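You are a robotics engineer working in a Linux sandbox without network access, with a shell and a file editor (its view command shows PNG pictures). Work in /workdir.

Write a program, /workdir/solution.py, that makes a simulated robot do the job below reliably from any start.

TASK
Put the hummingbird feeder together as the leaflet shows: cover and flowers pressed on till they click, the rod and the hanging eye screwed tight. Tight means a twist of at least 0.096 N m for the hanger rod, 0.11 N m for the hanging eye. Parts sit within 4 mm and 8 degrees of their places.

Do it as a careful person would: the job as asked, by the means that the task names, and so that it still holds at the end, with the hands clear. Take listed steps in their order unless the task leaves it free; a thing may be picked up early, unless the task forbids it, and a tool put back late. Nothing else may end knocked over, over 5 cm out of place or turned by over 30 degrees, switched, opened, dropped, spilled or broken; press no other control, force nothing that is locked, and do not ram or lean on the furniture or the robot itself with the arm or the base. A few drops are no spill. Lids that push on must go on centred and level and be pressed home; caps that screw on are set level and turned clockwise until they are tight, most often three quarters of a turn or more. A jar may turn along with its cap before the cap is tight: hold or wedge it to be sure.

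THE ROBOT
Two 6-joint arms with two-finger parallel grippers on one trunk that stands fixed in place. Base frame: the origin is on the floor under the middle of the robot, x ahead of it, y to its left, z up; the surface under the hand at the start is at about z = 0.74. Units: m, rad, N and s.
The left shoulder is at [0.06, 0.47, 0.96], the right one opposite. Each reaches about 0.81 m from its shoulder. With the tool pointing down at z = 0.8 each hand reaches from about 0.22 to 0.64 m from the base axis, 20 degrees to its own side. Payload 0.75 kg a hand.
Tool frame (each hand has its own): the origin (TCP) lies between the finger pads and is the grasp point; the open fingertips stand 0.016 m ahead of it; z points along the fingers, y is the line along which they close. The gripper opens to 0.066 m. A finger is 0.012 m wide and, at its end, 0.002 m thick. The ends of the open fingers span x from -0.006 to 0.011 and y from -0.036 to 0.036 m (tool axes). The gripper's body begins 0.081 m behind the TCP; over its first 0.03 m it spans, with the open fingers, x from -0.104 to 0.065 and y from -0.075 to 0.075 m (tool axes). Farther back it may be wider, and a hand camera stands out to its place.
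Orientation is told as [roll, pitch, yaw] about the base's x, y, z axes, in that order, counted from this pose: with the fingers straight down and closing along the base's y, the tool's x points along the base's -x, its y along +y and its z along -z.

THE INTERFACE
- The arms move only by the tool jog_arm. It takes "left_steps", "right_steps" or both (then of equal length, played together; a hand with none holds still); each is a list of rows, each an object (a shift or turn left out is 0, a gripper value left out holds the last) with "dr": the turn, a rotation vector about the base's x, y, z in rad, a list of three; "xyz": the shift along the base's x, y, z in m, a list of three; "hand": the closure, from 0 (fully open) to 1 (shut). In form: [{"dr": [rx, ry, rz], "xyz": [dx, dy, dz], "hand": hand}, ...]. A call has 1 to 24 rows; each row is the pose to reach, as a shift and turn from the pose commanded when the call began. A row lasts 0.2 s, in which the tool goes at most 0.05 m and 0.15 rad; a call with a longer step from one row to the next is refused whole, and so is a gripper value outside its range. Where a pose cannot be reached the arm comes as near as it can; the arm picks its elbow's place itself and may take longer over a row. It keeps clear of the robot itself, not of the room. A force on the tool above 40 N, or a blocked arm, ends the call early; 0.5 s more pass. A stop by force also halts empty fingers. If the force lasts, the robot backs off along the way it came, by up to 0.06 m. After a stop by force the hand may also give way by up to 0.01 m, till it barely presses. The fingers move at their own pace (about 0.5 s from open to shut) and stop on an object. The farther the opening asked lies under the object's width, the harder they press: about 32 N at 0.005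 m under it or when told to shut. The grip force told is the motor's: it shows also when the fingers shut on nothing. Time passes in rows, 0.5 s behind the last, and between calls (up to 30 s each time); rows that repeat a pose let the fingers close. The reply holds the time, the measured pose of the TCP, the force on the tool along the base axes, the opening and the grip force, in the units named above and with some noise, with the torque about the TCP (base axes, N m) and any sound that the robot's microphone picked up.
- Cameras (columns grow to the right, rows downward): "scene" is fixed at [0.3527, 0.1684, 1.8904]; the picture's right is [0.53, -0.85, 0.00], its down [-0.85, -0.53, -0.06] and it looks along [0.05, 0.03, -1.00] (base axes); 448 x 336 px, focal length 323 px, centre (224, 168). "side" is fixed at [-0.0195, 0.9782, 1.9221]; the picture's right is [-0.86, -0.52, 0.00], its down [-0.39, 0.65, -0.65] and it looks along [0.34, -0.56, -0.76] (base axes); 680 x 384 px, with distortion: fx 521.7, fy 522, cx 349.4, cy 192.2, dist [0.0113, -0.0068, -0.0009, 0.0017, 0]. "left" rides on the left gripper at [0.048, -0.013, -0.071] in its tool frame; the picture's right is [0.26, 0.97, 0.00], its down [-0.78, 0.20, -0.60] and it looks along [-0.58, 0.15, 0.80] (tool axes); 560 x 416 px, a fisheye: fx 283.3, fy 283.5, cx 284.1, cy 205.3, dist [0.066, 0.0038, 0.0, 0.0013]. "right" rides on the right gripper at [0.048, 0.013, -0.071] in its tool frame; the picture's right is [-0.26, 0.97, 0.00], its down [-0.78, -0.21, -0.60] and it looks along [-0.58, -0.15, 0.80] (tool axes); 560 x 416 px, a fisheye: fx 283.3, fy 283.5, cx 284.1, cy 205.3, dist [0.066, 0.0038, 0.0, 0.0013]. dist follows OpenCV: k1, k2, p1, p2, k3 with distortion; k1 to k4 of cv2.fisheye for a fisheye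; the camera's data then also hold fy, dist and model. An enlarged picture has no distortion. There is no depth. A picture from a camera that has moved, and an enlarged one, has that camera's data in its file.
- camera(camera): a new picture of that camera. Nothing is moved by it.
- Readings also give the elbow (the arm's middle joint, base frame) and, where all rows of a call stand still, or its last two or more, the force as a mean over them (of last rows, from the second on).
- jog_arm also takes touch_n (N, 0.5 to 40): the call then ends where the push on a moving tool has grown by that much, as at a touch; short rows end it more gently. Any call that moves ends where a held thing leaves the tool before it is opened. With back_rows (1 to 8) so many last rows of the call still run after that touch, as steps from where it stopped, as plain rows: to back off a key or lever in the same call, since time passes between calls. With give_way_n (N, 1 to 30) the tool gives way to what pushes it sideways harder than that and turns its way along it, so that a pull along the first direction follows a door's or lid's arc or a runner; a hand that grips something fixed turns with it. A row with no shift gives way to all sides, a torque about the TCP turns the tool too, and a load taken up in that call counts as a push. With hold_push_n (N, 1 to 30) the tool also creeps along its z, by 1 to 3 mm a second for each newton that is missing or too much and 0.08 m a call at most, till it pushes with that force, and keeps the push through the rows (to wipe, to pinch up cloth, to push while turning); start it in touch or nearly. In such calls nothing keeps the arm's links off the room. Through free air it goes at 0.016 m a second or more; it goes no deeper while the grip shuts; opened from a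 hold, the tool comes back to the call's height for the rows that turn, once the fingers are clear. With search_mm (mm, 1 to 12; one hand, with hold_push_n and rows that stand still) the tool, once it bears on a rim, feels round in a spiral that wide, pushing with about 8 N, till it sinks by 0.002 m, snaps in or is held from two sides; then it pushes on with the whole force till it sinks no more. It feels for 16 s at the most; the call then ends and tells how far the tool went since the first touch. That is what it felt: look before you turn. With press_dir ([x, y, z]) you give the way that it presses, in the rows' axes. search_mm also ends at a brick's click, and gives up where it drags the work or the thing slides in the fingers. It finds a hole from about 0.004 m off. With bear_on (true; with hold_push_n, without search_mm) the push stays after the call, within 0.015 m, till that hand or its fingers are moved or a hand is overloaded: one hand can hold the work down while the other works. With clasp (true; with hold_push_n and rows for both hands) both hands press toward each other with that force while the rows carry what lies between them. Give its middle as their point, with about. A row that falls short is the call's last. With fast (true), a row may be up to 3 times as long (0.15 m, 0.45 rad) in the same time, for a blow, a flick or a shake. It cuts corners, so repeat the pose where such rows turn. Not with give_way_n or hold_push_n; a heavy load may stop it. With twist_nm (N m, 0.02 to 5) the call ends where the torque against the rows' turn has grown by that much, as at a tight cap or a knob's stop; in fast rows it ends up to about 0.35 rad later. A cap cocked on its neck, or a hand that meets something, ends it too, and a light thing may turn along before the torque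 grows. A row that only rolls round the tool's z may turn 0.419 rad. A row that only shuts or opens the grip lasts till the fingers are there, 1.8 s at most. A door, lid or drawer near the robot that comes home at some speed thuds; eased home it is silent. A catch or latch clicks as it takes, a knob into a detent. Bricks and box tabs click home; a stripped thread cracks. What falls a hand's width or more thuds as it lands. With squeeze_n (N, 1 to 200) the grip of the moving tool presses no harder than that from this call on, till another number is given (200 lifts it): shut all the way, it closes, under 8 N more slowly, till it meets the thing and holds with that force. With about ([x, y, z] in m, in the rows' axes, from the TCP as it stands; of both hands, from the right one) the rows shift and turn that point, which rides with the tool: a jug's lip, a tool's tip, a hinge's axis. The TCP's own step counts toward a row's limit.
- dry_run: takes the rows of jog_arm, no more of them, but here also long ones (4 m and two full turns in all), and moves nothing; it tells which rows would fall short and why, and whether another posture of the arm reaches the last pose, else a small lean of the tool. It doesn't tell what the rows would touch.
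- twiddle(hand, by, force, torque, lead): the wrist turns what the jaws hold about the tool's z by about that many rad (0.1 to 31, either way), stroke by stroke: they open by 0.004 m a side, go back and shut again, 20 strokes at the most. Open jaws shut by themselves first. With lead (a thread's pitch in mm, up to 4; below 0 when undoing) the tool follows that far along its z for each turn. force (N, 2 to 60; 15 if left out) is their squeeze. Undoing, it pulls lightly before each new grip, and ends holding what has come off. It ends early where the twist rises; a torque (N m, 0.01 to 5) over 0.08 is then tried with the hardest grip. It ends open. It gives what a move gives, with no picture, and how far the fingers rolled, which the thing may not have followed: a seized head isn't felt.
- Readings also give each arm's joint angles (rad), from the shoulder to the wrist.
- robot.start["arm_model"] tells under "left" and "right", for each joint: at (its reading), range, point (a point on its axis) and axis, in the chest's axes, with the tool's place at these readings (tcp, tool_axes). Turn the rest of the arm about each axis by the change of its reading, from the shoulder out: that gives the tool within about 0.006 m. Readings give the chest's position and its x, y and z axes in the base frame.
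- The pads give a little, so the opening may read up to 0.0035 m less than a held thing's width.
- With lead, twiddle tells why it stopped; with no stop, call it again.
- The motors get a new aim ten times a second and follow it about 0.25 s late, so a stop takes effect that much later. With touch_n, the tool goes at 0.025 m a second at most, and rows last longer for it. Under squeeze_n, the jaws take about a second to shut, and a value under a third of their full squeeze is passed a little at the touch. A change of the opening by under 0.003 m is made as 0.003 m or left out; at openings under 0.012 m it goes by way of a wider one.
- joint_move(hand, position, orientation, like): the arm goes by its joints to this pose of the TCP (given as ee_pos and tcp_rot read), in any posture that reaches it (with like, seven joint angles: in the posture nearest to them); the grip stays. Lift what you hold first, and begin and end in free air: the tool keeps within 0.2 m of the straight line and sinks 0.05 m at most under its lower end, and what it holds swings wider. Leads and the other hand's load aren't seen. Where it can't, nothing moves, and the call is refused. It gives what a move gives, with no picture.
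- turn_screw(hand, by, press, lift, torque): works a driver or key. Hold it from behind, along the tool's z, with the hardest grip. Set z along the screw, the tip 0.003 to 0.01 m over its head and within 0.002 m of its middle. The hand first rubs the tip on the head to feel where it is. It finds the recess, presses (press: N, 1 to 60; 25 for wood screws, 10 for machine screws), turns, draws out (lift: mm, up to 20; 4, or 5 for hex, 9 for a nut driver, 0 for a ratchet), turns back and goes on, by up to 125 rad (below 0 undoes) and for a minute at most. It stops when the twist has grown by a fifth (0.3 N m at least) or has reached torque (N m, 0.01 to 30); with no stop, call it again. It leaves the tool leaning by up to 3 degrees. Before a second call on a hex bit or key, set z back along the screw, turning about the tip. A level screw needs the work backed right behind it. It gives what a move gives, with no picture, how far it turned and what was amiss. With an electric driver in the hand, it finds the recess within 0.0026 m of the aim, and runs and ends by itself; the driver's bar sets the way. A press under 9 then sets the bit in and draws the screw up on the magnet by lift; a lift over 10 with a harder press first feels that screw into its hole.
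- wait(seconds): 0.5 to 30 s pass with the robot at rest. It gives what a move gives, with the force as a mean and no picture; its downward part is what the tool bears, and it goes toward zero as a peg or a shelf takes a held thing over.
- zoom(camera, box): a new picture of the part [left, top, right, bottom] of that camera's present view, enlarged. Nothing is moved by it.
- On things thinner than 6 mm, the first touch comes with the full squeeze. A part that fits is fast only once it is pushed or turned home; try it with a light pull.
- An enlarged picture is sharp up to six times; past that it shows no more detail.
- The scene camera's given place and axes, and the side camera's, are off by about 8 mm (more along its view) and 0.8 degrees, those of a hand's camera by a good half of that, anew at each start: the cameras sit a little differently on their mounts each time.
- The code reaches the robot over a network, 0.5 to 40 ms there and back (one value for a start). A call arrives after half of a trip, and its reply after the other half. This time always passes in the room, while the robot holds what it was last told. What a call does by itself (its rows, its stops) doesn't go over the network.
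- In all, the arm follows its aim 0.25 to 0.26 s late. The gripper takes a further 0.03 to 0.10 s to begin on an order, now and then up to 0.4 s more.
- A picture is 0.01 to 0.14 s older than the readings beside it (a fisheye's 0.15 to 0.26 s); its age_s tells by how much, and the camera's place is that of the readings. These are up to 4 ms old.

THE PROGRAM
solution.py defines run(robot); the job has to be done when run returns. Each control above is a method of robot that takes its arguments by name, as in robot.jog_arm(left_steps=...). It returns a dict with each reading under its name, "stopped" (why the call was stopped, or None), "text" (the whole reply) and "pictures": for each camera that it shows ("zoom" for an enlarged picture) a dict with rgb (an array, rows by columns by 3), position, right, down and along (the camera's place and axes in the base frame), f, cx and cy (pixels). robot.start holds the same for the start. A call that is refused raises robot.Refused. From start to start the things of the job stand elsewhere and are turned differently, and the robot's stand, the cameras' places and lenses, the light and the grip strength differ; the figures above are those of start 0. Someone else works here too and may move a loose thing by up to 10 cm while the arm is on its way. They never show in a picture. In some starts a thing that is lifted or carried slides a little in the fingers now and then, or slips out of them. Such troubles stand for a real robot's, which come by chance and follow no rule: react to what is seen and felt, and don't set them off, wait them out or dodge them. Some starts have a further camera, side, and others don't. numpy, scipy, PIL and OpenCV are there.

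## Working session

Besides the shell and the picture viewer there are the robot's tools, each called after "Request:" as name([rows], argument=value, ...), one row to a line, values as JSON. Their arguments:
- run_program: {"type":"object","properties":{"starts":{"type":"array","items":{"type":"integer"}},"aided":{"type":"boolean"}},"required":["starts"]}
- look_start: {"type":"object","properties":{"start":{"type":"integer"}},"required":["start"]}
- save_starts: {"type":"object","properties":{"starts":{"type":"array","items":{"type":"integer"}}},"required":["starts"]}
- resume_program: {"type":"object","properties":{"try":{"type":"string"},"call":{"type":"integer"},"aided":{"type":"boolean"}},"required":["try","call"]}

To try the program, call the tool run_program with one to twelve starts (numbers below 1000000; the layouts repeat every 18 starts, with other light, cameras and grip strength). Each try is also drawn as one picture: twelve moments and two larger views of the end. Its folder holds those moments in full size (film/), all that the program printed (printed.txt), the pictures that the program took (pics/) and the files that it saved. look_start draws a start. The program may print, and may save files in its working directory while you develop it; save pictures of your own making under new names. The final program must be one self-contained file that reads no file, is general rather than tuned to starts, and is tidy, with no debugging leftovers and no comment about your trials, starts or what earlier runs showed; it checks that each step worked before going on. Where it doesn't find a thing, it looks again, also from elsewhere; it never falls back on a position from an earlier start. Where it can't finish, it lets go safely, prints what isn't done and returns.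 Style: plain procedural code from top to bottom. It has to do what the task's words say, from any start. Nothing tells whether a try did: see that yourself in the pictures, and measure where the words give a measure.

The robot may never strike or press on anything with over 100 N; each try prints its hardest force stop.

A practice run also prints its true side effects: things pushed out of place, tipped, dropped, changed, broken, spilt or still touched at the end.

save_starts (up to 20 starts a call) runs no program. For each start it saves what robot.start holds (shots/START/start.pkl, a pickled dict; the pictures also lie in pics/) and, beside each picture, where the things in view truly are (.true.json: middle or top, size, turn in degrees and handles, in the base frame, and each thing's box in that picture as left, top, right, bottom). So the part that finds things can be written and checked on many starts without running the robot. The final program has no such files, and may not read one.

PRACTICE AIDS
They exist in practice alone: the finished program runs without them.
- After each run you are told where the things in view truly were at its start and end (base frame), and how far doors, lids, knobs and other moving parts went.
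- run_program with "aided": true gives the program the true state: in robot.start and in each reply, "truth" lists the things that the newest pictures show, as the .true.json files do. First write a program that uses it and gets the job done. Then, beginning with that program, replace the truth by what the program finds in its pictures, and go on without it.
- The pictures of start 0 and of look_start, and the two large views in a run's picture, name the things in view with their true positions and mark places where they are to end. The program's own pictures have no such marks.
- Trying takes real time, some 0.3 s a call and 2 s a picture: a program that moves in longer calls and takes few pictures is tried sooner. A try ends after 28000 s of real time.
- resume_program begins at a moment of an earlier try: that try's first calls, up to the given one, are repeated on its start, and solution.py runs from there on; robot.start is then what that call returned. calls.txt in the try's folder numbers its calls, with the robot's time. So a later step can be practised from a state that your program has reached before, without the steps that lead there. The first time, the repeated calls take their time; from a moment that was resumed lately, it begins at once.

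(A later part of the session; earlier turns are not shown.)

```bash
cd /workdir && cat src/10_base.py src/30_pictures.py src/35_fit.py src/40_find.py
```

```text
"""Put the hummingbird feeder together: bowl, ring, cover, flowers, rod, moat, hanging eye.

The parts are found by fitting their outlines to the pictures. A first survey with the hands' cameras tells where the
arms truly are. Each part is then taken, lined up by sight, and laid, pressed or screwed on; each step is checked by
sight, sound or twist, and begun anew from a fresh look at the table if it has not worked.
"""
from contextlib import suppress
from itertools import product
from types import SimpleNamespace

import cv2
import numpy as np
from numpy.linalg import inv as inverse
from scipy.spatial.transform import Rotation

SIDES = ('left', 'right')
TABLE = 0.74
TRAY = 0.744
UP = np.array([0.0, 0.0, 1.0])
MM = 0.001

world = SimpleNamespace()


class Trouble(Exception):
    """A step did not work; it may be tried again."""


# ---------------------------------------------------------------- geometry

def unit(v):
    return v / np.maximum(np.linalg.norm(v, axis=-1, keepdims=True), 1e-12)


def turn(vector):
    return cv2.Rodrigues(np.array(vector, float))[0]


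def turn_vector(R):
    return Rotation.from_matrix(R).as_rotvec()


def frame(R=None, p=(0, 0, 0)):
    T = np.eye(4)
    T[:3, 3] = p
    if R is not None:
        T[:3, :3] = R
    return T


def apply(T, points):
    return np.asarray(points) @ T[:3, :3].T + T[:3, 3]


def shifted(T, shift):
    return frame(T[:3, :3], T[:3, 3] + shift)


def twist(x):
    """The pose given by a rotation vector and a shift."""
    return frame(turn(x[:3]), x[3:])


def twist_jacobian(pose_of, x):
    """How pose_of(x) turns about the origin and shifts with each element of x."""
    back = inverse(pose_of(x))
    columns = []
    for step in np.eye(len(x)) * 1e-6:
        D = pose_of(x + step) @ back
        columns.append([D[2, 1], D[0, 2], D[1, 0], *D[:3, 3]])
    return np.array(columns).T / 1e-6


def between(A, B, share):
    spin = turn_vector(B[:3, :3] @ A[:3, :3].T)
    return frame(turn(spin * share) @ A[:3, :3], A[:3, 3] + (B[:3, 3] - A[:3, 3]) * share)


def turn_between(A, B):
    return np.linalg.norm(turn_vector(B[:3, :3] @ A[:3, :3].T))


def heading(angle):
    return np.array([np.cos(angle), np.sin(angle), 0.0])


def angle_between(a, b):
    return np.arccos(np.clip(unit(a) @ unit(b), -1, 1))


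def gap(a, b):
    """The level distance between two points."""
    return np.hypot(a[0] - b[0], a[1] - b[1])


def tool_axes(yaw, lean=0.0):
    """Fingers down with the camera behind them as seen along yaw; the tips lean on along yaw."""
    return turn(UP * yaw) @ turn([0, -lean, 0]) @ np.diag([-1.0, 1.0, -1.0])


# ---------------------------------------------------------------- pictures

FINEST = 0.22 * MM


def told_pose(picture):
    axes = np.array([picture['right'], picture['down'], picture['along']]).T
    return frame(Rotation.from_matrix(axes).as_matrix(), picture['position'])


def pixels(view, X):
    """Where points given in the camera's axes lie in the picture."""
    if view.get('model') == 'fisheye':
        off = np.hypot(X[..., 0], X[..., 1])
        angle = np.arctan2(off, X[..., 2])
        scale = angle * np.polyval([*view['dist'][::-1], 1], angle ** 2) / np.maximum(off, 1e-12)
    else:
        scale = 1 / np.maximum(X[..., 2], 1e-6)
    focal = np.array([view['f'], view.get('fy', view['f'])])
    return X[..., :2] * scale[..., None] * focal + (view['cx'] - 0.5, view['cy'] - 0.5)


def project(view, points):
    return pixels(view, apply(inverse(view['pose']), points))


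def sample(image, places):
    places = places.astype(np.float32)
    return cv2.remap(image, places[..., 0], places[..., 1], cv2.INTER_LINEAR)


def camera_pose(view, errors=None):
    if view['camera'] == 'scene':
        return told_pose(view) @ twist(world.scene_errors if errors is None else errors)
    return true_camera(view['camera'], view['joints'], errors)


def behind_fingers(view, X):
    """Which points, given in a hand camera's axes, its fingers hide."""
    arm, half = world.arms[view['camera']], view['opening'] / 2 + 0.001
    mount = arm.mount @ twist(arm.errors[12:])
    faces = np.array([[0, -1, -0.09, half + 0.001], [0, 1, 0.75, -half - 0.015], [1, 0, 0.2, -0.012],
                      [-1, 0, 0.3, -0.01], [0, 0, 1, -0.0165], [0, 0, -1, -0.06]])
    hidden = np.zeros(len(X), bool)
    for way in (1, -1):
        near, far = [points * (1, way, 1) @ faces[:, :3].T + faces[:, 3] for points in (mount[:3, 3], apply(mount, X))]
        share = near / (near - far + 1e-12)
        hidden |= np.where(far < near, share, 0).max(axis=1) < np.where(far < near, 1, share).min(axis=1)
    return hidden


def as_view(camera, picture):
    view = dict(picture, camera=camera)
    if camera in SIDES:
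        view['joints'] = backward(camera, told_pose(view) @ inverse(world.arms[camera].mount))
        view['opening'] = opening(camera)
    view['pose'] = camera_pose(view)
    return view


def calm_down(camera):
    """A hand camera's picture is older than the readings, so its arm has to be at rest."""
    if camera in SIDES:
        call('wait', seconds=0.5)


def wide_view(camera):
    calm_down(camera)
    return as_view(camera, call('camera', camera=camera)['pictures'][camera])


def close_view(camera, points):
    """An enlarged picture that holds the given points, as far as the camera sees them, no finer than is of use."""
    calm_down(camera)
    lens = world.lenses[camera]
    pose = camera_pose(dict(lens, camera=camera, joints=joints(camera) if camera in SIDES else None))
    places = project(dict(lens, pose=pose), points)
    size = np.array(lens['rgb'].shape[1::-1])
    low, high = np.clip(places.min(0), 0, size), np.clip(places.max(0), 0, size)
    half = np.clip((high - low).max() / 2, 45, size.min() / 2)
    middle = np.clip((low + high) / 2, half, size - half)
    box = np.r_[middle - half, middle + half].astype(int).tolist()
    view = as_view(camera, call('zoom', camera=camera, box=box)['pictures']['zoom'])
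    scale = min(1.0, np.linalg.norm(np.mean(points, axis=0) - pose[:3, 3]) / view['f'] / FINEST)
    view['rgb'] = cv2.resize(view['rgb'], None, fx=scale, fy=scale, interpolation=cv2.INTER_AREA)
    return view | {key: view[key] * scale for key in ('f', 'fy', 'cx', 'cy') if key in view}


def white_of(rgb):
    """The colour that this camera gives to the cream trays."""
    colours = rgb[::3, ::3].reshape(-1, 3).astype(np.float32)
    return np.median(colours[colours[:, 2] >= np.percentile(colours[:, 2], 90)], axis=0)


def ramp(values, zero, one):
    return np.clip((values - zero) / (one - zero), 0, 1)


def colour_share(colours, colour):
    """From 0 to 1: how much white-balanced colours look like the given material."""
    red, green, blue = np.moveaxis(colours + 0.03, -1, 0)
    if colour == 'red':
        return ramp(green / red, 0.62, 0.46) * ramp(red, 0.14, 0.22) * ramp(blue / green, 0.62, 0.8)
    if colour == 'gold':
        return ramp(blue / green, 0.62, 0.48) * ramp(green / red, 0.45, 0.55) * ramp(red, 0.16, 0.26)
    if colour == 'clear':
        return ramp(blue / red, 0.72, 0.8) * ramp(red, 0.3, 0.4)
    return ramp(blue / red, 0.85, 0.92) * ramp(red, 0.5, 0.6)


def balanced(view):
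    if 'balanced' not in view:
        view['balanced'] = cv2.GaussianBlur(view['rgb'] / world.white[view['camera']], (0, 0), 0.6)
    return view['balanced']


def top_view(views, low, high, height):
    """The pictures laid onto a level plane, one pixel to a millimetre; rows run along x."""
    grid = np.stack(np.meshgrid(*[np.arange(low[k], high[k], MM) for k in (0, 1)], [height], indexing='ij'), -1)
    image = np.zeros(grid.shape[:2] + (3,), np.float32)
    best = np.zeros(grid.shape[:2])
    for view in views:
        places = project(view, grid[:, :, 0])
        inside = np.minimum(places, np.array(view['rgb'].shape[1::-1]) - 1 - places).min(axis=2)
        image[inside > best] = sample(balanced(view), places)[inside > best]
        best = np.maximum(best, inside)
    return image


# ---------------------------------------------------------------- fitting outlines

CONTRAST = dict(red=(1, -1, 0), gold=(0, 1, -1), clear=(-1, 0, 1))
DARK = 0.24
GAMMA = 2.2
# by how many pixels a whole outline may seem too wide or too narrow
SWELL = 0.5


def find_edges(view, colour, places, ways, reach):
    """Search across an outline for the edge of a material: its offset in pixels, and whether it was found."""
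    offsets = np.arange(-reach - 3, reach + 3.1, 0.5)
    colours = sample(balanced(view), places[:, None] + ways[:, None] * offsets[:, None])
    share = colour_share(colours, colour)
    tint = np.log(colours + 0.06) @ np.float32(CONTRAST[colour])
    count = len(offsets) - 12

    def mean(values, first, last):
        return sum(values[:, k:k + count] for k in range(first, last)) / (last - first)

    if reach > 3:
        score = mean(share, 1, 6) - mean(share, 7, 12)
        good = score > 0.45
        score = score - 0.25 * np.abs(offsets[6:-6]) / reach
    else:
        step = mean(tint, 2, 6) - mean(tint, 7, 11)
        peak = np.pad((step[:, 1:-1] >= step[:, :-2]) & (step[:, 1:-1] >= step[:, 2:]), ((0, 0), (1, 1)))
        good = peak & (step > (0.05 if colour == 'clear' else 0.12)) & (mean(share, 9, 13) < 0.4)
        score = good * (1 + np.minimum(step, 0.4) - 0.1 * np.abs(offsets[6:-6]))
    if colour == 'red':
        good &= mean(colour_share(colours, 'gold'), 9, 13) < 0.6
    rows, best = np.arange(len(places)), (score + good).argmax(axis=1)
    across = colours[rows[:, None], best[:, None] + np.arange(13)] ** GAMMA
    inner, outer = across[:, 1:3].mean(axis=1), across[:, 10:12].mean(axis=1)
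    change = inner - outer - 0.6 * (inner - outer).mean(axis=1, keepdims=True)
    cover = ((across[:, 2:11] - outer[:, None]) * change[:, None]).sum(axis=2)
    cover /= np.maximum(((inner - outer) * change).sum(axis=1, keepdims=True), 1e-5)
    found = good[rows, best] & (outer.max(axis=1) > DARK ** GAMMA)
    return offsets[best + 6] + 0.5 * (np.clip(cover, 0, 1).sum(axis=1) - 4.5), found


def match(view, kind, pose, reach, camera=None):
    """Lay a part's outline on a picture: how far its edges lie off, and how a twist of the part would move them."""
    seen = inverse(view['pose'] if camera is None else camera) @ pose
    shape = KINDS[kind]
    size = view['f'] * max(shape.radius, shape.height / 3) / np.linalg.norm(seen[:3, 3])
    points, normals = outline(kind, inverse(seen)[:3, 3], int(np.clip(5 * size, 40, 700)))
    X = apply(seen, points)
    places = pixels(view, X)
    ways = (pixels(view, X + 1e-5 * normals @ seen[:3, :3].T) - places) / 1e-5
    keep = (X[:, 2] > 0.02) & np.all((places > 5) & (places < np.array(view['rgb'].shape[1::-1]) - 6), axis=1)
    if view['camera'] in SIDES:
        keep &= ~behind_fingers(view, X)
    total = max(keep.sum(), 0.3 * len(keep))
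    if not keep.any():
        return SimpleNamespace(off=np.zeros(0), effect=np.zeros((0, 6)), total=total, absent=0)
    places, scale, ways = places[keep], np.linalg.norm(ways[keep], axis=1), unit(ways[keep])
    off, found = find_edges(view, shape.colour, places, ways, reach)
    inside = sample(balanced(view), places[:, None] - ways[:, None] * [[2], [5]])
    material = np.max([colour_share(inside, colour) for colour in {shape.colour, 'red', 'gold'}], axis=(0, 2))
    absent = ~found & (material < 0.2) & (inside[:, 0].max(axis=1) > 1.5 * DARK)
    points, normals = apply(pose, points[keep]), normals[keep] @ pose[:3, :3].T
    effect = np.c_[np.cross(points, normals), normals] * scale[:, None]
    return SimpleNamespace(off=off[found], effect=effect[found], total=total, absent=absent.sum(),places=places,found=found,local=apply(inverse(pose),points)[found],normal=(normals@pose[:3,:3])[found],scale=scale[found])


def weights(off, reach):
    return 1 / (1 + (off / (0.25 * reach)) ** 2) / (0.5 * reach) ** 2


def fit(views, kind, pose, spread, reaches, pivot=None):
    """Move a part from pose, as far as spread allows about pivot's axes or its own, until its outline fits.

    Gives the pose and a score: the share of the outline that is seen, less the share that is plainly not there."""
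    x, prior = np.zeros(6), np.diag(np.r_[spread, SWELL] ** -2)
    pivot = pose if pivot is None else pivot

    def pose_of(y):
        return pivot @ twist(y) @ inverse(pivot) @ pose
    for reach in reaches:
        matches = [match(view, kind, pose_of(x), reach) for view in views]
        off = np.concatenate([m.off for m in matches])
        effect = np.c_[np.vstack([m.effect for m in matches]) @ twist_jacobian(pose_of, x), np.ones(len(off))]
        weight = weights(0.3 * off, reach)
        for _ in range(5):
            step = np.linalg.solve(effect.T * weight @ effect + prior, effect.T * weight @ off - prior[:, :6] @ x)
            weight = weights(off - effect @ step, reach)
        x = x + step[:6]
    confirmed = np.sum(np.abs(off - effect @ step) < 1.0)
    return pose_of(x), (confirmed - sum(m.absent for m in matches)) / max(1, sum(m.total for m in matches))


# ---------------------------------------------------------------- finding the parts from above

AREA_LOW, AREA_HIGH = np.array([0.22, -0.45]), np.array([0.82, 0.76])
COUNTS = dict(ring=1, cover=1, bowl=1, moat=1, rod=1, flower=5, eye=1)
BANDS = dict(ring=(89, 93, 97, 103), cover=(0, 62, 70, 76), bowl=(0, 58, 68, 76), moat=(0, 22, 30, 35),
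             flower=(0, 12, 18, 22), eye=(0, 8, 20, 24))
TRAY_HALF = np.array([0.165, 0.14])
RIM = 0.011
MAP_LEVEL = TRAY + 0.011


def scene_views():
    square = 0.17 * corners((-1, -1, 0), (1, 1, 0))
    return [close_view('scene', square + (x, y, TRAY)) for x in (0.39, 0.65) for y in (-0.3, 0.0, 0.3, 0.6)]


def map_point(cell, height):
    return np.array([*(AREA_LOW + np.asarray(cell) * MM), height])


def map_cells(points):
    return np.round((np.asarray(points)[..., :2] - AREA_LOW) / MM).astype(int)


def grown(mask, cells):
    return cv2.distanceTransform((~mask).astype(np.uint8), cv2.DIST_L2, 5) <= cells


def depth_within(mask):
    return cv2.distanceTransform(np.pad(mask, 1).astype(np.uint8), cv2.DIST_L2, 5)[1:-1, 1:-1] * MM


def footprint(points):
    mask = np.zeros(map_cells(AREA_HIGH), np.uint8)
    return cv2.fillConvexPoly(mask, cv2.convexHull(map_cells(points)[:, ::-1].astype(np.int32)), 1) > 0


def tray_distance(tray, points):
    """How far points lie outside a tray's edge; below 0 within it."""
    return (np.abs(apply(inverse(tray), points)[..., :2]) - TRAY_HALF).max(axis=-1)


def find_trays(image):
    white = cv2.resize(colour_share(image, 'white'), None, fx=0.5, fy=0.5, interpolation=cv2.INTER_AREA)
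    grid = np.moveaxis(np.mgrid[-125:126, -125:126, :1], 0, -1)[:, :, 0] * 2 * MM
    yaws, scores = np.radians(np.arange(-20, 21, 2)), []
    for yaw in yaws:
        off = tray_distance(frame(turn(UP * yaw)), grid)
        inner, outer = (off < 0) & (off > -0.015), (off > 0) & (off < 0.015)
        kernel = inner / inner.sum() - outer / outer.sum()
        scores.append(cv2.filter2D(white, -1, kernel, borderType=cv2.BORDER_CONSTANT))
    scores, trays = np.array(scores), []
    while len(trays) < 2 and scores.max() > 0.4:
        k, row, column = np.unravel_index(scores.argmax(), scores.shape)
        trays.append(frame(turn(UP * yaws[k]), map_point((2 * row + 0.5, 2 * column + 0.5), TABLE)))
        scores[:, max(0, row - 130):row + 130, max(0, column - 130):column + 130] = 0
    return trays


def support(point):
    """The height of the table or tray under a point."""
    return TRAY if any(tray_distance(tray, point) < -0.003 for tray in world.trays) else TABLE


def map_table(views):
    """Note each cell's flat room and distance from the table's edge, and points on trays' rims and foreign things."""
    image = top_view(views, AREA_LOW, AREA_HIGH, TRAY + 0.004)
    world.trays = find_trays(image)
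    grid = np.moveaxis(np.mgrid[:image.shape[0], :image.shape[1], :1], 0, -1)[:, :, 0] * MM + (*AREA_LOW, TABLE)
    off = np.min([tray_distance(tray, grid) for tray in world.trays] + [np.ones(image.shape[:2])], axis=0)
    wood = (image[..., 0] > 0.7) & (image[..., 2] < 0.86 * image[..., 0]) & (image[..., 1] > 0.7 * image[..., 0])
    labels = cv2.connectedComponents((~grown(~wood, 3)).astype(np.uint8))[1]
    table = footprint(grid[(labels == np.bincount(labels[labels > 0]).argmax()) | (off < 0)][::7])
    known = wood | (off < 0.012)
    for part in world.parts:
        known |= grown(footprint(apply(part.pose, KINDS[part.kind].cloud)), 16)
    depth = depth_within(table & ~known)
    foreign, rim = depth > 0.012, (off < 0.002) & (off > -0.009)
    world.bare = table & ~grown(foreign, 12)
    world.room, world.inland = depth_within(world.bare & ~rim), depth_within(table)
    world.fixed = np.vstack([(grid + RIM * UP)[::3, ::3][rim[::3, ::3]],
                             (grid + 2.5 * depth[..., None] * UP)[::6, ::6][foreign[::6, ::6]]])


def is_bare(point):
    """Whether a point is on the table or a tray, and not on another thing such as the leaflet with its pictures."""
    return world.bare[tuple(np.clip(map_cells(point), 0, np.array(world.bare.shape) - 1))]


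def round_spots(share, kind, count):
    """The cells of the map that look most like a round part of this kind."""
    first, last, out_first, out_last = BANDS[kind]
    radius = np.hypot(*np.mgrid[-out_last:out_last + 1, -out_last:out_last + 1])
    inner, outer = (radius >= first) & (radius <= last), (radius >= out_first) & (radius <= out_last)
    score = cv2.filter2D(share, -1, inner / inner.sum() - outer / outer.sum())
    spots = []
    while len(spots) < count and score.max() > 0.35:
        spots.append(np.unravel_index(score.argmax(), score.shape))
        cv2.circle(score, (int(spots[-1][1]), int(spots[-1][0])), last + 8, 0, -1)
    return spots


def lying_pose(kind, middle, angle):
    """A part on its side, its top toward angle."""
    R = turn(UP * angle) @ turn([0, np.pi / 2, 0])
    return frame(R, middle - R[:, 2] * KINDS[kind].height / 2)


def rod_guesses(share):
    brass = cv2.blur(share, (3, 3)) > 0.3
    labels = cv2.connectedComponents(grown(brass, 11).astype(np.uint8))[1] * brass
    guesses = []
    for label in np.flatnonzero(np.bincount(labels.ravel()) > 400)[1:]:
        cells = np.argwhere(labels == label)
        way = np.linalg.eigh(np.cov(cells.T))[1][:, 1]
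        along = (cells - cells.mean(axis=0)) @ way
        if 100 < np.ptp(along) < 180:
            middle = map_point(cells.mean(axis=0) + way * (along.max() + along.min()) / 2, TRAY + 0.009)
            guesses.append([lying_pose('rod', middle, np.arctan2(way[1], way[0]) + flip) for flip in (0, np.pi)])
    return guesses


def upright_guesses(share, kind, lift):
    period = dict(ring=0.4, cover=0.4, flower=0.4, eye=1.0).get(kind)
    yaws = np.arange(6) * period * np.pi / 6 if period else [0.0]
    return [[frame(turn(UP * yaw), map_point(spot, support(map_point(spot, 0)) + lift)) for yaw in yaws]
            for spot in round_spots(share, kind, COUNTS[kind] + 2)]


def best_view(views, point):
    def margin(view):
        return np.minimum(project(view, point), view['rgb'].shape[1::-1] - project(view, point)).min()
    return max(views, key=margin)


def resting_spread(pose, height=0.0006):
    """How a part that stands or lies on a level top may differ from a guess, about its own axes."""
    level = np.abs(pose[2, :3]) > 0.7
    return np.r_[np.where(level, 0.3, 0.003), np.where(level, height, 0.01)]


def new_part(kind, pose, astray=False):
    return SimpleNamespace(kind=kind, pose=pose, astray=astray, seated=False, hole=None, to_go=0.0, tight=False)


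def map_without(views, known):
    """The top view from one camera's pictures, with the known parts blacked out."""
    camera, image = views[0]['pose'][:3, 3], top_view(views, AREA_LOW, AREA_HIGH, MAP_LEVEL)
    for part in known:
        rays = apply(part.pose, KINDS[part.kind].cloud) - camera
        image[grown(footprint(camera + rays * (MAP_LEVEL - camera[2]) / rays[:, 2:]), 4)] = 0
    return image


def detect(views, wanted, known=(), lift=0.0):
    """Find so many parts of each kind in the scene camera's pictures, beside the known ones."""
    image = map_without(views, known)
    shares = {colour: colour_share(image, colour) for colour in CONTRAST}
    found = []
    for kind in [kind for kind in COUNTS if wanted.get(kind)]:
        share = shares[KINDS[kind].colour]
        fits = []
        for guesses in rod_guesses(share) if kind == 'rod' else upright_guesses(share, kind, lift):
            view = best_view(views, guesses[0][:3, 3])
            fits.append(max((fit([view], kind, pose, resting_spread(pose), (8, 5, 3, 2, 2)) for pose in guesses),
                            key=lambda result: result[1]))
        note('detect', kind, [round(score, 2) for _, score in fits])
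        fits = [(pose, score + is_bare(pose[:3, 3])) for pose, score in fits if score > 0.15]
        for pose, _ in sorted(fits, key=lambda result: -result[1])[:wanted[kind]]:
            found.append(new_part(kind, pose))
            share[footprint(apply(pose, KINDS[kind].cloud))] = 0
    return found


def the(kind):
    for part in world.parts:
        if part.kind == kind:
            return part
    raise Trouble(f'the {kind} is not to be seen')


def seated(kind=None):
    return [part for part in world.parts if part.seated and kind in (None, part.kind)]


def loose(kind):
    return [part for part in world.parts if not part.seated and part.kind == kind]
```

```bash
cd /workdir && cat src/50_calib.py src/63_look.py
```

```text
# ---------------------------------------------------------------- learning the arms' and cameras' errors

ARM_SPREAD = np.repeat([0.04, 0.015, 0.01, 0.008, 0.005], [6, 3, 3, 3, 3])
SHOT_SPREAD = np.repeat([0.002, 0.0004], 3)
SCENE_SPREAD = np.repeat([0.015, 0.012], 3)


def looking_pose(side, target, axes, distance):
    """The tool's pose at which its camera has target in the clear part of its picture."""
    camera = target - axes @ unit(np.array([-0.28, 0.0, 1.0])) * distance
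    return frame(axes, camera - axes @ world.arms[side].mount[:3, 3])


def survey_poses(side, count):
    """Poses that look at the parts and differ so much that the arm's errors can be told apart."""
    def places(*kinds):
        return [part.pose[:3, 3] for part in world.parts if part.kind in kinds]
    cover, flowers = middle(the('cover')), np.mean(places('flower', 'eye'), axis=0)
    targets = [(cover + flowers) / 2, flowers, cover] + places('ring' if side == 'left' else 'moat')
    cloud, random, choices = obstacles(), np.random.default_rng(0), []
    for _ in range(4000):
        yaw, lean, roll = random.uniform((-np.pi, -0.6, -0.5), (np.pi, 0.8, 0.5))
        T = looking_pose(side, targets[random.integers(len(targets))], tool_axes(yaw, lean) @ turn([roll, 0, 0]),
                         random.uniform(0.19, 0.27))
        q = joints_for(side, T)
        if (len(choices) < 150 and within_limits(q + 0.1) and within_limits(q - 0.2) and abs(q[3]) < 1.3
                and clearance(T, OPEN, cloud) > 0.06):
            camera = inverse(true_camera(side, q))
            effect = twist_jacobian(lambda errors: camera @ true_camera(side, q, errors), np.zeros(18))
            choices.append((T, q, effect * ARM_SPREAD / SHOT_SPREAD[:, None]))
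    known, chosen = np.eye(18), []
    for _ in range(count):
        best = max(range(len(choices)), key=lambda k: np.linalg.slogdet(known + choices[k][2].T @ choices[k][2])[1])
        known += choices[best][2].T @ choices[best][2]
        chosen.append(choices.pop(best)[:2])
    poses, here = [], joints(side)
    while chosen:
        T, here = chosen.pop(int(np.argmin([np.abs(q - here).sum() for _, q in chosen])))
        poses.append(T)
    return poses


def rough_aim(view):
    """The turn of a hand's camera that lays the known parts best over their colours in its picture."""
    turns = np.radians(np.mgrid[-9:9.1:1.5, -9:9.1:1.5, -4:4.1:4].reshape(3, -1).T)
    matrices, score = Rotation.from_rotvec(turns).as_matrix(), -0.5 * np.linalg.norm(turns, axis=1)
    for colour in ('red', 'gold'):
        share = cv2.GaussianBlur(colour_share(balanced(view), colour), (0, 0), 3)
        for part in [part for part in world.parts if KINDS[part.kind].colour == colour]:
            cloud = KINDS[part.kind].cloud
            points = apply(inverse(view['pose']) @ part.pose, cloud[::len(cloud) // 30])
            hits = sample(share, pixels(view, points @ matrices)).mean(axis=1)
            score = score + np.sqrt(KINDS[part.kind].radius / 0.014) * hits
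    return np.r_[turns[score.argmax()], 0, 0, 0]


def adjust(views, parts, reaches):
    """Fit the errors of the arms and the scene camera, and the parts' places, to all pictures at once."""
    spreads = dict(left=ARM_SPREAD, right=ARM_SPREAD, scene=SCENE_SPREAD)
    values = dict(left=world.arms['left'].errors, right=world.arms['right'].errors, scene=world.scene_errors)
    origins = [part.pose for part in parts]
    for k, part in enumerate(parts):
        spreads[k], values[k] = resting_spread(part.pose) * (1, 1, 1, 2, 2, 1), np.zeros(6)
        if part.kind == 'flower':
            spreads[k][:2] = 0.05
    for k, view in enumerate(views):
        values['shot', k] = view['aim']
    ends = np.cumsum([len(value) for value in values.values()])
    slots = {key: np.arange(end - len(values[key]), end) for key, end in zip(values, ends)}
    x = np.concatenate(list(values.values()))
    for reach in reaches:
        for k, view in enumerate(views):
            spreads['shot', k] = SHOT_SPREAD * (1e-3 if view['camera'] == 'scene' else max(1, reach - 3))
        prior = np.concatenate([spreads[key] for key in values]) ** -2
        H, b = np.diag(prior), -prior * x
        effects = [twist_jacobian(lambda y: origin @ twist(y), x[slots[k]]) for k, origin in enumerate(origins)]
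        for n, view in enumerate(views):
            own = np.r_[slots[view['camera']], slots['shot', n]]

            def camera_at(y):
                return camera_pose(view, y[:-6]) @ twist(y[-6:])
            camera, moved = camera_at(x[own]), twist_jacobian(camera_at, x[own])
            view['support'] = 0  # dev
            for k, part in enumerate(parts):
                m = match(view, part.kind, origins[k] @ twist(x[slots[k]]), reach, camera)
                if len(m.off) < max(10, m.absent):
                    continue
                weight = weights(m.off * (0.5 if reach > 3 else 1), reach) * 0.5
                J, columns = m.effect @ np.c_[-moved, effects[k]], np.r_[own, slots[k]]
                H[np.ix_(columns, columns)] += J.T * weight @ J
                b[columns] += J.T * weight @ m.off
                view['support'] += np.sum(np.abs(m.off) < 0.7)  # dev
        x = x + np.linalg.solve(H, b)
    world.scene_errors = x[slots['scene']]
    for side in SIDES:
        world.arms[side].errors = x[slots[side]]
    for k, part in enumerate(parts):
        part.pose = origins[k] @ twist(x[slots[k]])
    for k, view in enumerate(views):
        view['aim'], view['pose'] = x[slots['shot', k]], camera_pose(view)


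def look_over_table():
    """Park the arms and find the feeder and the loose parts with the scene camera."""
    for side in SIDES:
        withdraw(side)
    views = scene_views()
    if 'scene' not in world.white:
        world.white['scene'] = white_of(np.vstack([view['rgb'] for view in views]))
        world.trays = find_trays(top_view(views, AREA_LOW, AREA_HIGH, TRAY + 0.004))
    if seated():
        mark = (seated('ring') or seated('bowl'))[0]
        found = detect(views, {mark.kind: 1}, lift=mark.pose[2, 3] - support(middle(mark)))
        if not found:
            raise Trouble('the feeder is not to be seen')
        shift = (found[0].pose - mark.pose)[:3, 3] * (1, 1, 0)
        note('feeder shift', 1000 * shift)
        for part in seated() if np.linalg.norm(shift) > 0.005 else []:
            part.pose, world.feeder_moved = shifted(part.pose, shift), True
    found = detect(views, {kind: COUNTS[kind] - len(seated(kind)) for kind in COUNTS}, seated())
    world.parts = seated() + [part for part in found if all(gap(middle(part), doubt) > 0.015 for doubt in world.doubts)]
    world.doubts = []
    note('TABLE', [(part.kind, (1000 * middle(part)[:2]).round().astype(int).tolist()) for part in world.parts if not part.seated], views=views)
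    return views


def learn_errors():
    """Look at the parts from many poses and work out where the hands and cameras truly are."""
    views = look_over_table()
    for _ in range(3):
        map_table(views)
        marks = [part for part in world.parts if part.kind != 'bowl']
        for view in views:
            view['aim'] = np.zeros(6)
        for side in SIDES:
            shots = []
            for T in survey_poses(side, 12):
                travel(side, T, margin=0.04)
                shots.append(wide_view(side))
            withdraw(side)
            world.white[side] = white_of(np.vstack([view['rgb'] for view in shots]))
            for batch in (shots[:2], shots[2:5], shots[5:]):
                for view in batch:
                    view['pose'] = camera_pose(view)
                    view['aim'] = rough_aim(view)
                views += batch
                adjust(views, marks, (12, 9, 6, 4, 3))
        adjust(views, marks, (3, 2, 2, 2))
        world.trays = find_trays(top_view(views[:8], AREA_LOW, AREA_HIGH, TRAY + 0.004))
        note('survey', np.array([v['support'] for v in views[8:]]), np.degrees(np.std([v['aim'][:3] for v in views[8:]],0)))
        views = look_over_table()
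        if all(any(part.kind == mark.kind and gap(middle(part), middle(mark)) < 0.005 for part in world.parts)
               for mark in marks):
            break
    map_table(views)



# ---------------------------------------------------------------- looking at parts from near by

def box_of(part, margin):
    cloud = KINDS[part.kind].cloud
    return apply(part.pose, corners(cloud.min(axis=0) - margin, cloud.max(axis=0) + margin))


def reaches(view, part, off):
    """Ever shorter search lengths for a part that may lie so far off."""
    reach = off * view['f'] / np.linalg.norm(middle(part) - view['pose'][:3, 3])
    return [r for r in (40, 28, 20, 14, 10, 7, 5) if r < reach] + [5, 3, 3, 2, 2]


def locate(view, part, spread, off, pivot, turns=(), drops=()):
    """Fit a part that may lie so far off; it counts as lower or turned about the pivot if that fits plainly better."""
    def fitted(start, freedom):
        return max((fit([view], part.kind, start, freedom * np.array(spread), reaches(view, part, far), pivot)
                    for far in (0.4 * off, off)), key=lambda result: result[1])
    best = first = fitted(part.pose, 1)
    for spin, drop in product([(0, 0, 0), *turns], [0, *drops]):
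        if best[1] < 0.65:
            other = fitted(shifted(pivot @ frame(turn(spin)) @ inverse(pivot) @ part.pose, -drop * UP), 2.5)
            best = other if other[1] > max(best[1], first[1] + 0.15, 0.3) else best
    note('locate', part.kind, round(first[1], 2), round(best[1], 2), 1000 * (best[0] - part.pose)[:3, 3], np.degrees(turn_vector(best[0][:3, :3] @ part.pose[:3, :3].T)), view=view, parts=[(part.kind, best[0])])
    return best


def moat_reversed(views, pose):
    """The moat's outline is alike from both ends: whether its dark hollow is not at the end where pose has it."""
    doubt = 0.0
    for view, (height, way) in product(views, ((MOAT_RIM, 1), (0, -1))):
        rings = np.array([around(radius, height, np.arange(36) * np.pi / 18) for radius in np.arange(12, 24.1, 0.5)])
        red = sample(balanced(view), project(view, apply(pose, rings * MM)))[..., 0] + 0.01
        facing = way * pose[:3, 2] @ unit(view['pose'][:3, 3] - pose[:3, 3]) > 0.4
        doubt += way * facing * (np.median(red[:-5].min(axis=0) / red[-5:].max(axis=0)) - 0.63)
    return doubt > 0


def look_at(side, part):
    """See exactly where a loose part rests."""
    tilt, height = (0.01, 0.0005) if part.astray else (0.003, 2e-5)
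    turns = [(0, 0, -0.4), (0, 0, 0.4)] * (part.kind == 'flower' and not part.astray)
    view = close_view(side, box_of(part, 0.008))
    pose, score = locate(view, part, (tilt, tilt, 0.3, 0.01, 0.01, height), 0.005, frame(None, middle(part)), turns)
    if score < (0.15 if part.astray else 0.2) or part.kind == 'moat' and moat_reversed([view], pose):
        world.doubts.append(middle(part))
        raise Trouble(f'the {part.kind} is not as it was')
    part.pose = pose


def look_in_hand(side, part):
    """See how the part sits in the fingers."""
    part.pose = tool(side) @ inverse(part.grip.pose)
    if part.kind == 'ring':
        view, spread = wide_view(side), (0.05, 0.05, 0.1, 0.002, 0.0005, 0.002)
        turns = [(0, 0, -0.1), (0, 0, 0.1), (0.1, 0, 0), (-0.1, 0, 0), (0.2, 0, 0), (-0.2, 0, 0)]
    else:
        view, spread = close_view(side, box_of(part, 0.012)), (0.015, 0.025, 0.05, 0.001, 0.0004, 0.001)
        turns = [(0, angle, 0) for angle in (-0.25, 0.25, -0.5, 0.5)]
    hand = true_tool(side, view['joints'])
    pose, score = locate(view, part, spread, 0.005, hand @ frame(None, 0.7 * TIP), turns, (0.005, 0.01))
    if score < 0:
        raise Trouble(f'the {part.kind} is not to be seen in the fingers')
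    if score > 0.12:
        part.pose, part.grip.pose = pose, inverse(pose) @ hand


def look_for_slide(side, eye):
    """Over the moat the eye's brass mirrors red and misleads the fit, so only a plain slide downward is believed."""
    before = eye.grip.pose
    with suppress(Trouble):
        look_in_hand(side, eye)
    if (inverse(eye.grip.pose) - inverse(before))[2, 3] < 0.0015:
        eye.grip.pose = before


def feeder_base():
    """The part of the feeder that tells best where it stands."""
    return (seated('cover') or seated('bowl'))[0]


def look_at_feeder(side, off, least=0.02):
    """Find the feeder, which may stand so far off; gives its base's pose as this hand's camera now sees it."""
    base, tilt = feeder_base(), min(0.01, 2.5 * off)
    turns = [(0, 0, spin) for spin in (-0.25, 0.25, -0.5, 0.5)] * (base.kind == 'cover' and off > 0.006)
    seen, score = locate(close_view(side, box_of(base, 0.005 + off)), base,
                         (tilt, tilt, 0.05, 2 * off, 2 * off, 0.15 * tilt), off, base.pose, turns)
    if score < least:
        raise Trouble('the feeder is not where it was')
    return seen if score > 0.18 else base.pose


def feeder_is_at(seen):
    """Shift and turn the feeder on the table to where its base has been seen."""
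    before = feeder_base().pose
    spin = turn_vector(seen[:3, :3] @ before[:3, :3].T) * UP * bool(seated('cover'))
    move = frame(turn(spin), (*seen[:2, 3], before[2, 3])) @ frame(None, -before[:3, 3])
    for part in seated():
        part.pose = move @ part.pose


def viewpoints(side, point, distance, count):
    """Poses that look at a point: the first from right above, the others from as different sides as may be."""
    cloud, choices, chosen = obstacles(), [], []
    for yaw in np.radians(np.arange(0, 360, 20)):
        for lean in (-0.27, -0.7, 0.25):
            T = looking_pose(side, point, tool_axes(yaw, lean), distance)
            q = joints_for(side, T)
            if (within_limits(q + 0.03) and within_limits(q - 0.06) and abs(q[3]) < 1.3
                    and clearance(T, OPEN, cloud) > 0.025):
                ray = unit(point - apply(T, world.arms[side].mount[:3, 3]))
                choices.append((T, ray, 0.03 * abs(q[5]) + 0.05 * abs(q[3])))
    if len(choices) < count:
        raise Trouble(f'the {side} hand cannot look there')
    while len(chosen) < count:
        merits = [min([angle_between(ray, other[1]) for other in chosen] or [-angle_between(ray, -UP)]) - cost
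                  for _, ray, cost in choices]
        chosen.append(choices.pop(int(np.argmax(merits))))
    return [T for T, _, _ in chosen]


def visit(side, poses):
    """Go through the poses with the open hand, and give a picture from each."""
    withdraw(SIDES[side == 'left'])
    set_opening(side, OPEN)
    for T in poses:
        travel(side, T, margin=0.02)
        yield wide_view(side)


def look_down_on_feeder():
    withdraw('right')
    set_opening('left', OPEN)
    travel('left', viewpoints('left', middle(feeder_base()), 0.19, 1)[0])
    feeder_is_at(look_at_feeder('left', 0.007, 0.25))


def look_round(kind, point):
    """Three pictures from different sides of where such a part may be."""
    side = nearer_side(point)
    return list(visit(side, viewpoints(side, point, 0.17 + 0.7 * KINDS[kind].radius + 0.2 * KINDS[kind].height, 3)))


# ---------------------------------------------------------------- finding a part that has dropped or tipped over

# the tilts at which a stray part may rest, and in how many directions; the turn that leaves it alike, and its steps
STRAYS = dict(bowl=((0, 10), 30, 360, 1), ring=((0, 12), 30, 72, 6), cover=((0, 12), 30, 72, 4),
              rod=((75, 90, 105), 24, 360, 1), moat=((0, 35, 65, 90, 115, 145, 180), 12, 360, 1),
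              flower=((0, 40, 78, 110, 145, 180), 10, 72, 2), eye=((0, 40, 70, 95, 130, 180), 10, 180, 3))


def stray_axes(kind, tilts=None):
    usual, most, period, steps = STRAYS[kind]
    axes = []
    for tilt in np.radians(tilts or usual):
        for way in np.linspace(0, 2 * np.pi, max(1, round(most * np.sin(tilt))), endpoint=False):
            spins = way + np.radians(period * np.arange(steps) / steps)
            axes += [turn(heading(way) * tilt) @ turn(UP * spin) for spin in spins]
    return axes


def best_pose(views, kind, centres, axes):
    """The pose that fits the pictures best, starting from each of the axes at the likeliest of the centres."""
    shape = KINDS[kind]
    points = shape.cloud[::max(1, len(shape.cloud) // 150)] - shape.height / 2 * UP
    shares = [cv2.GaussianBlur(colour_share(balanced(view), shape.colour), (0, 0), 2) for view in views]
    fits = []
    for R in axes:
        hits = np.sum([np.sqrt(sample(share, project(view, centres[:, None] + points @ R.T)).mean(axis=1))
                       for share, view in zip(shares, views)], axis=0)
        centre = centres[hits.argmax()]
        fits.append(fit(views, kind, frame(R, centre - R[:, 2] * shape.height / 2), (0.3,) * 3 + (0.01,) * 3,
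                        (14, 10, 7, 7, 5, 3, 3, 2, 2), frame(None, centre)))
    fits.sort(key=lambda result: -result[1])
    note('best_pose', kind, [round(f[1], 2) for f in fits[:6]], 1000 * apply(fits[0][0], (0, 0, shape.height / 2)), round(np.degrees(np.arccos(fits[0][0][2, 2]))))
    for view in views: note('  seen', view=view, parts=[(kind, fits[0][0])])
    pose, score = fits[0]
    if kind == 'moat' and moat_reversed(views, pose):
        pose = pose @ frame(turn([np.pi, 0, 0]), MOAT_RIM * MM * UP)
    return pose, score


def look_how_it_lies(part):
    """A part that has been laid on its side may have rolled or tipped."""
    point = middle(part)
    part.pose, score = best_pose(look_round(part.kind, point), part.kind, point[None], stray_axes(part.kind))
    if score < 0.25:
        raise Trouble(f'the {part.kind} is not where it was put')


def stray_spots(views, kind):
    """Where the pictures show a patch of the part's colour and size that no known part accounts for."""
    shape = KINDS[kind]
    known = [part for part in world.parts if KINDS[part.kind].colour == shape.colour and part.kind != 'ring']
    patches = (colour_share(map_without(views, known), shape.colour) > 0.5) & world.bare
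    if kind in ('cover', 'moat'):
        patches = grown(~grown(~patches, 5), 5)
    labels = cv2.connectedComponents(grown(patches, 11 if kind == 'rod' else 4).astype(np.uint8))[1] * patches
    spots = []
    for label in np.flatnonzero(np.bincount(labels.ravel()) > 100)[1:]:
        cell, radius = cv2.minEnclosingCircle(np.argwhere(labels == label).astype(np.float32))
        spots.append((abs(np.log(radius * MM / max(shape.radius, shape.height / 2))), map_point(cell, MAP_LEVEL)))
    return [spot for misfit, spot in sorted(spots, key=lambda choice: choice[0])[:3] if misfit < 0.8]


def overviews():
    """Pictures of the table: first from the scene camera, then from the hands."""
    yield scene_views()
    for side, y in (('left', 0.15), ('right', -0.15), ('left', 0.45)):
        yield list(visit(side, viewpoints(side, np.array([0.48, y, TABLE]), 0.33, 1)))


def search_for(kind):
    """Find a part that does not stand on the table as it should, however it lies."""
    for views in overviews():
        for spot in stray_spots(views, kind):
            ray = views[0]['pose'][:3, 3] - spot
            centres = spot + np.arange(-0.008, 0.06, 0.004)[:, None] * ray / ray[2]
            with suppress(Trouble):
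                pose, score = best_pose(look_round(kind, centres[5]), kind, centres, stray_axes(kind))
                if score > 0.25:
                    world.parts.append(new_part(kind, pose, astray=True))
                    return
    print(f'A {kind} is not to be found')
```

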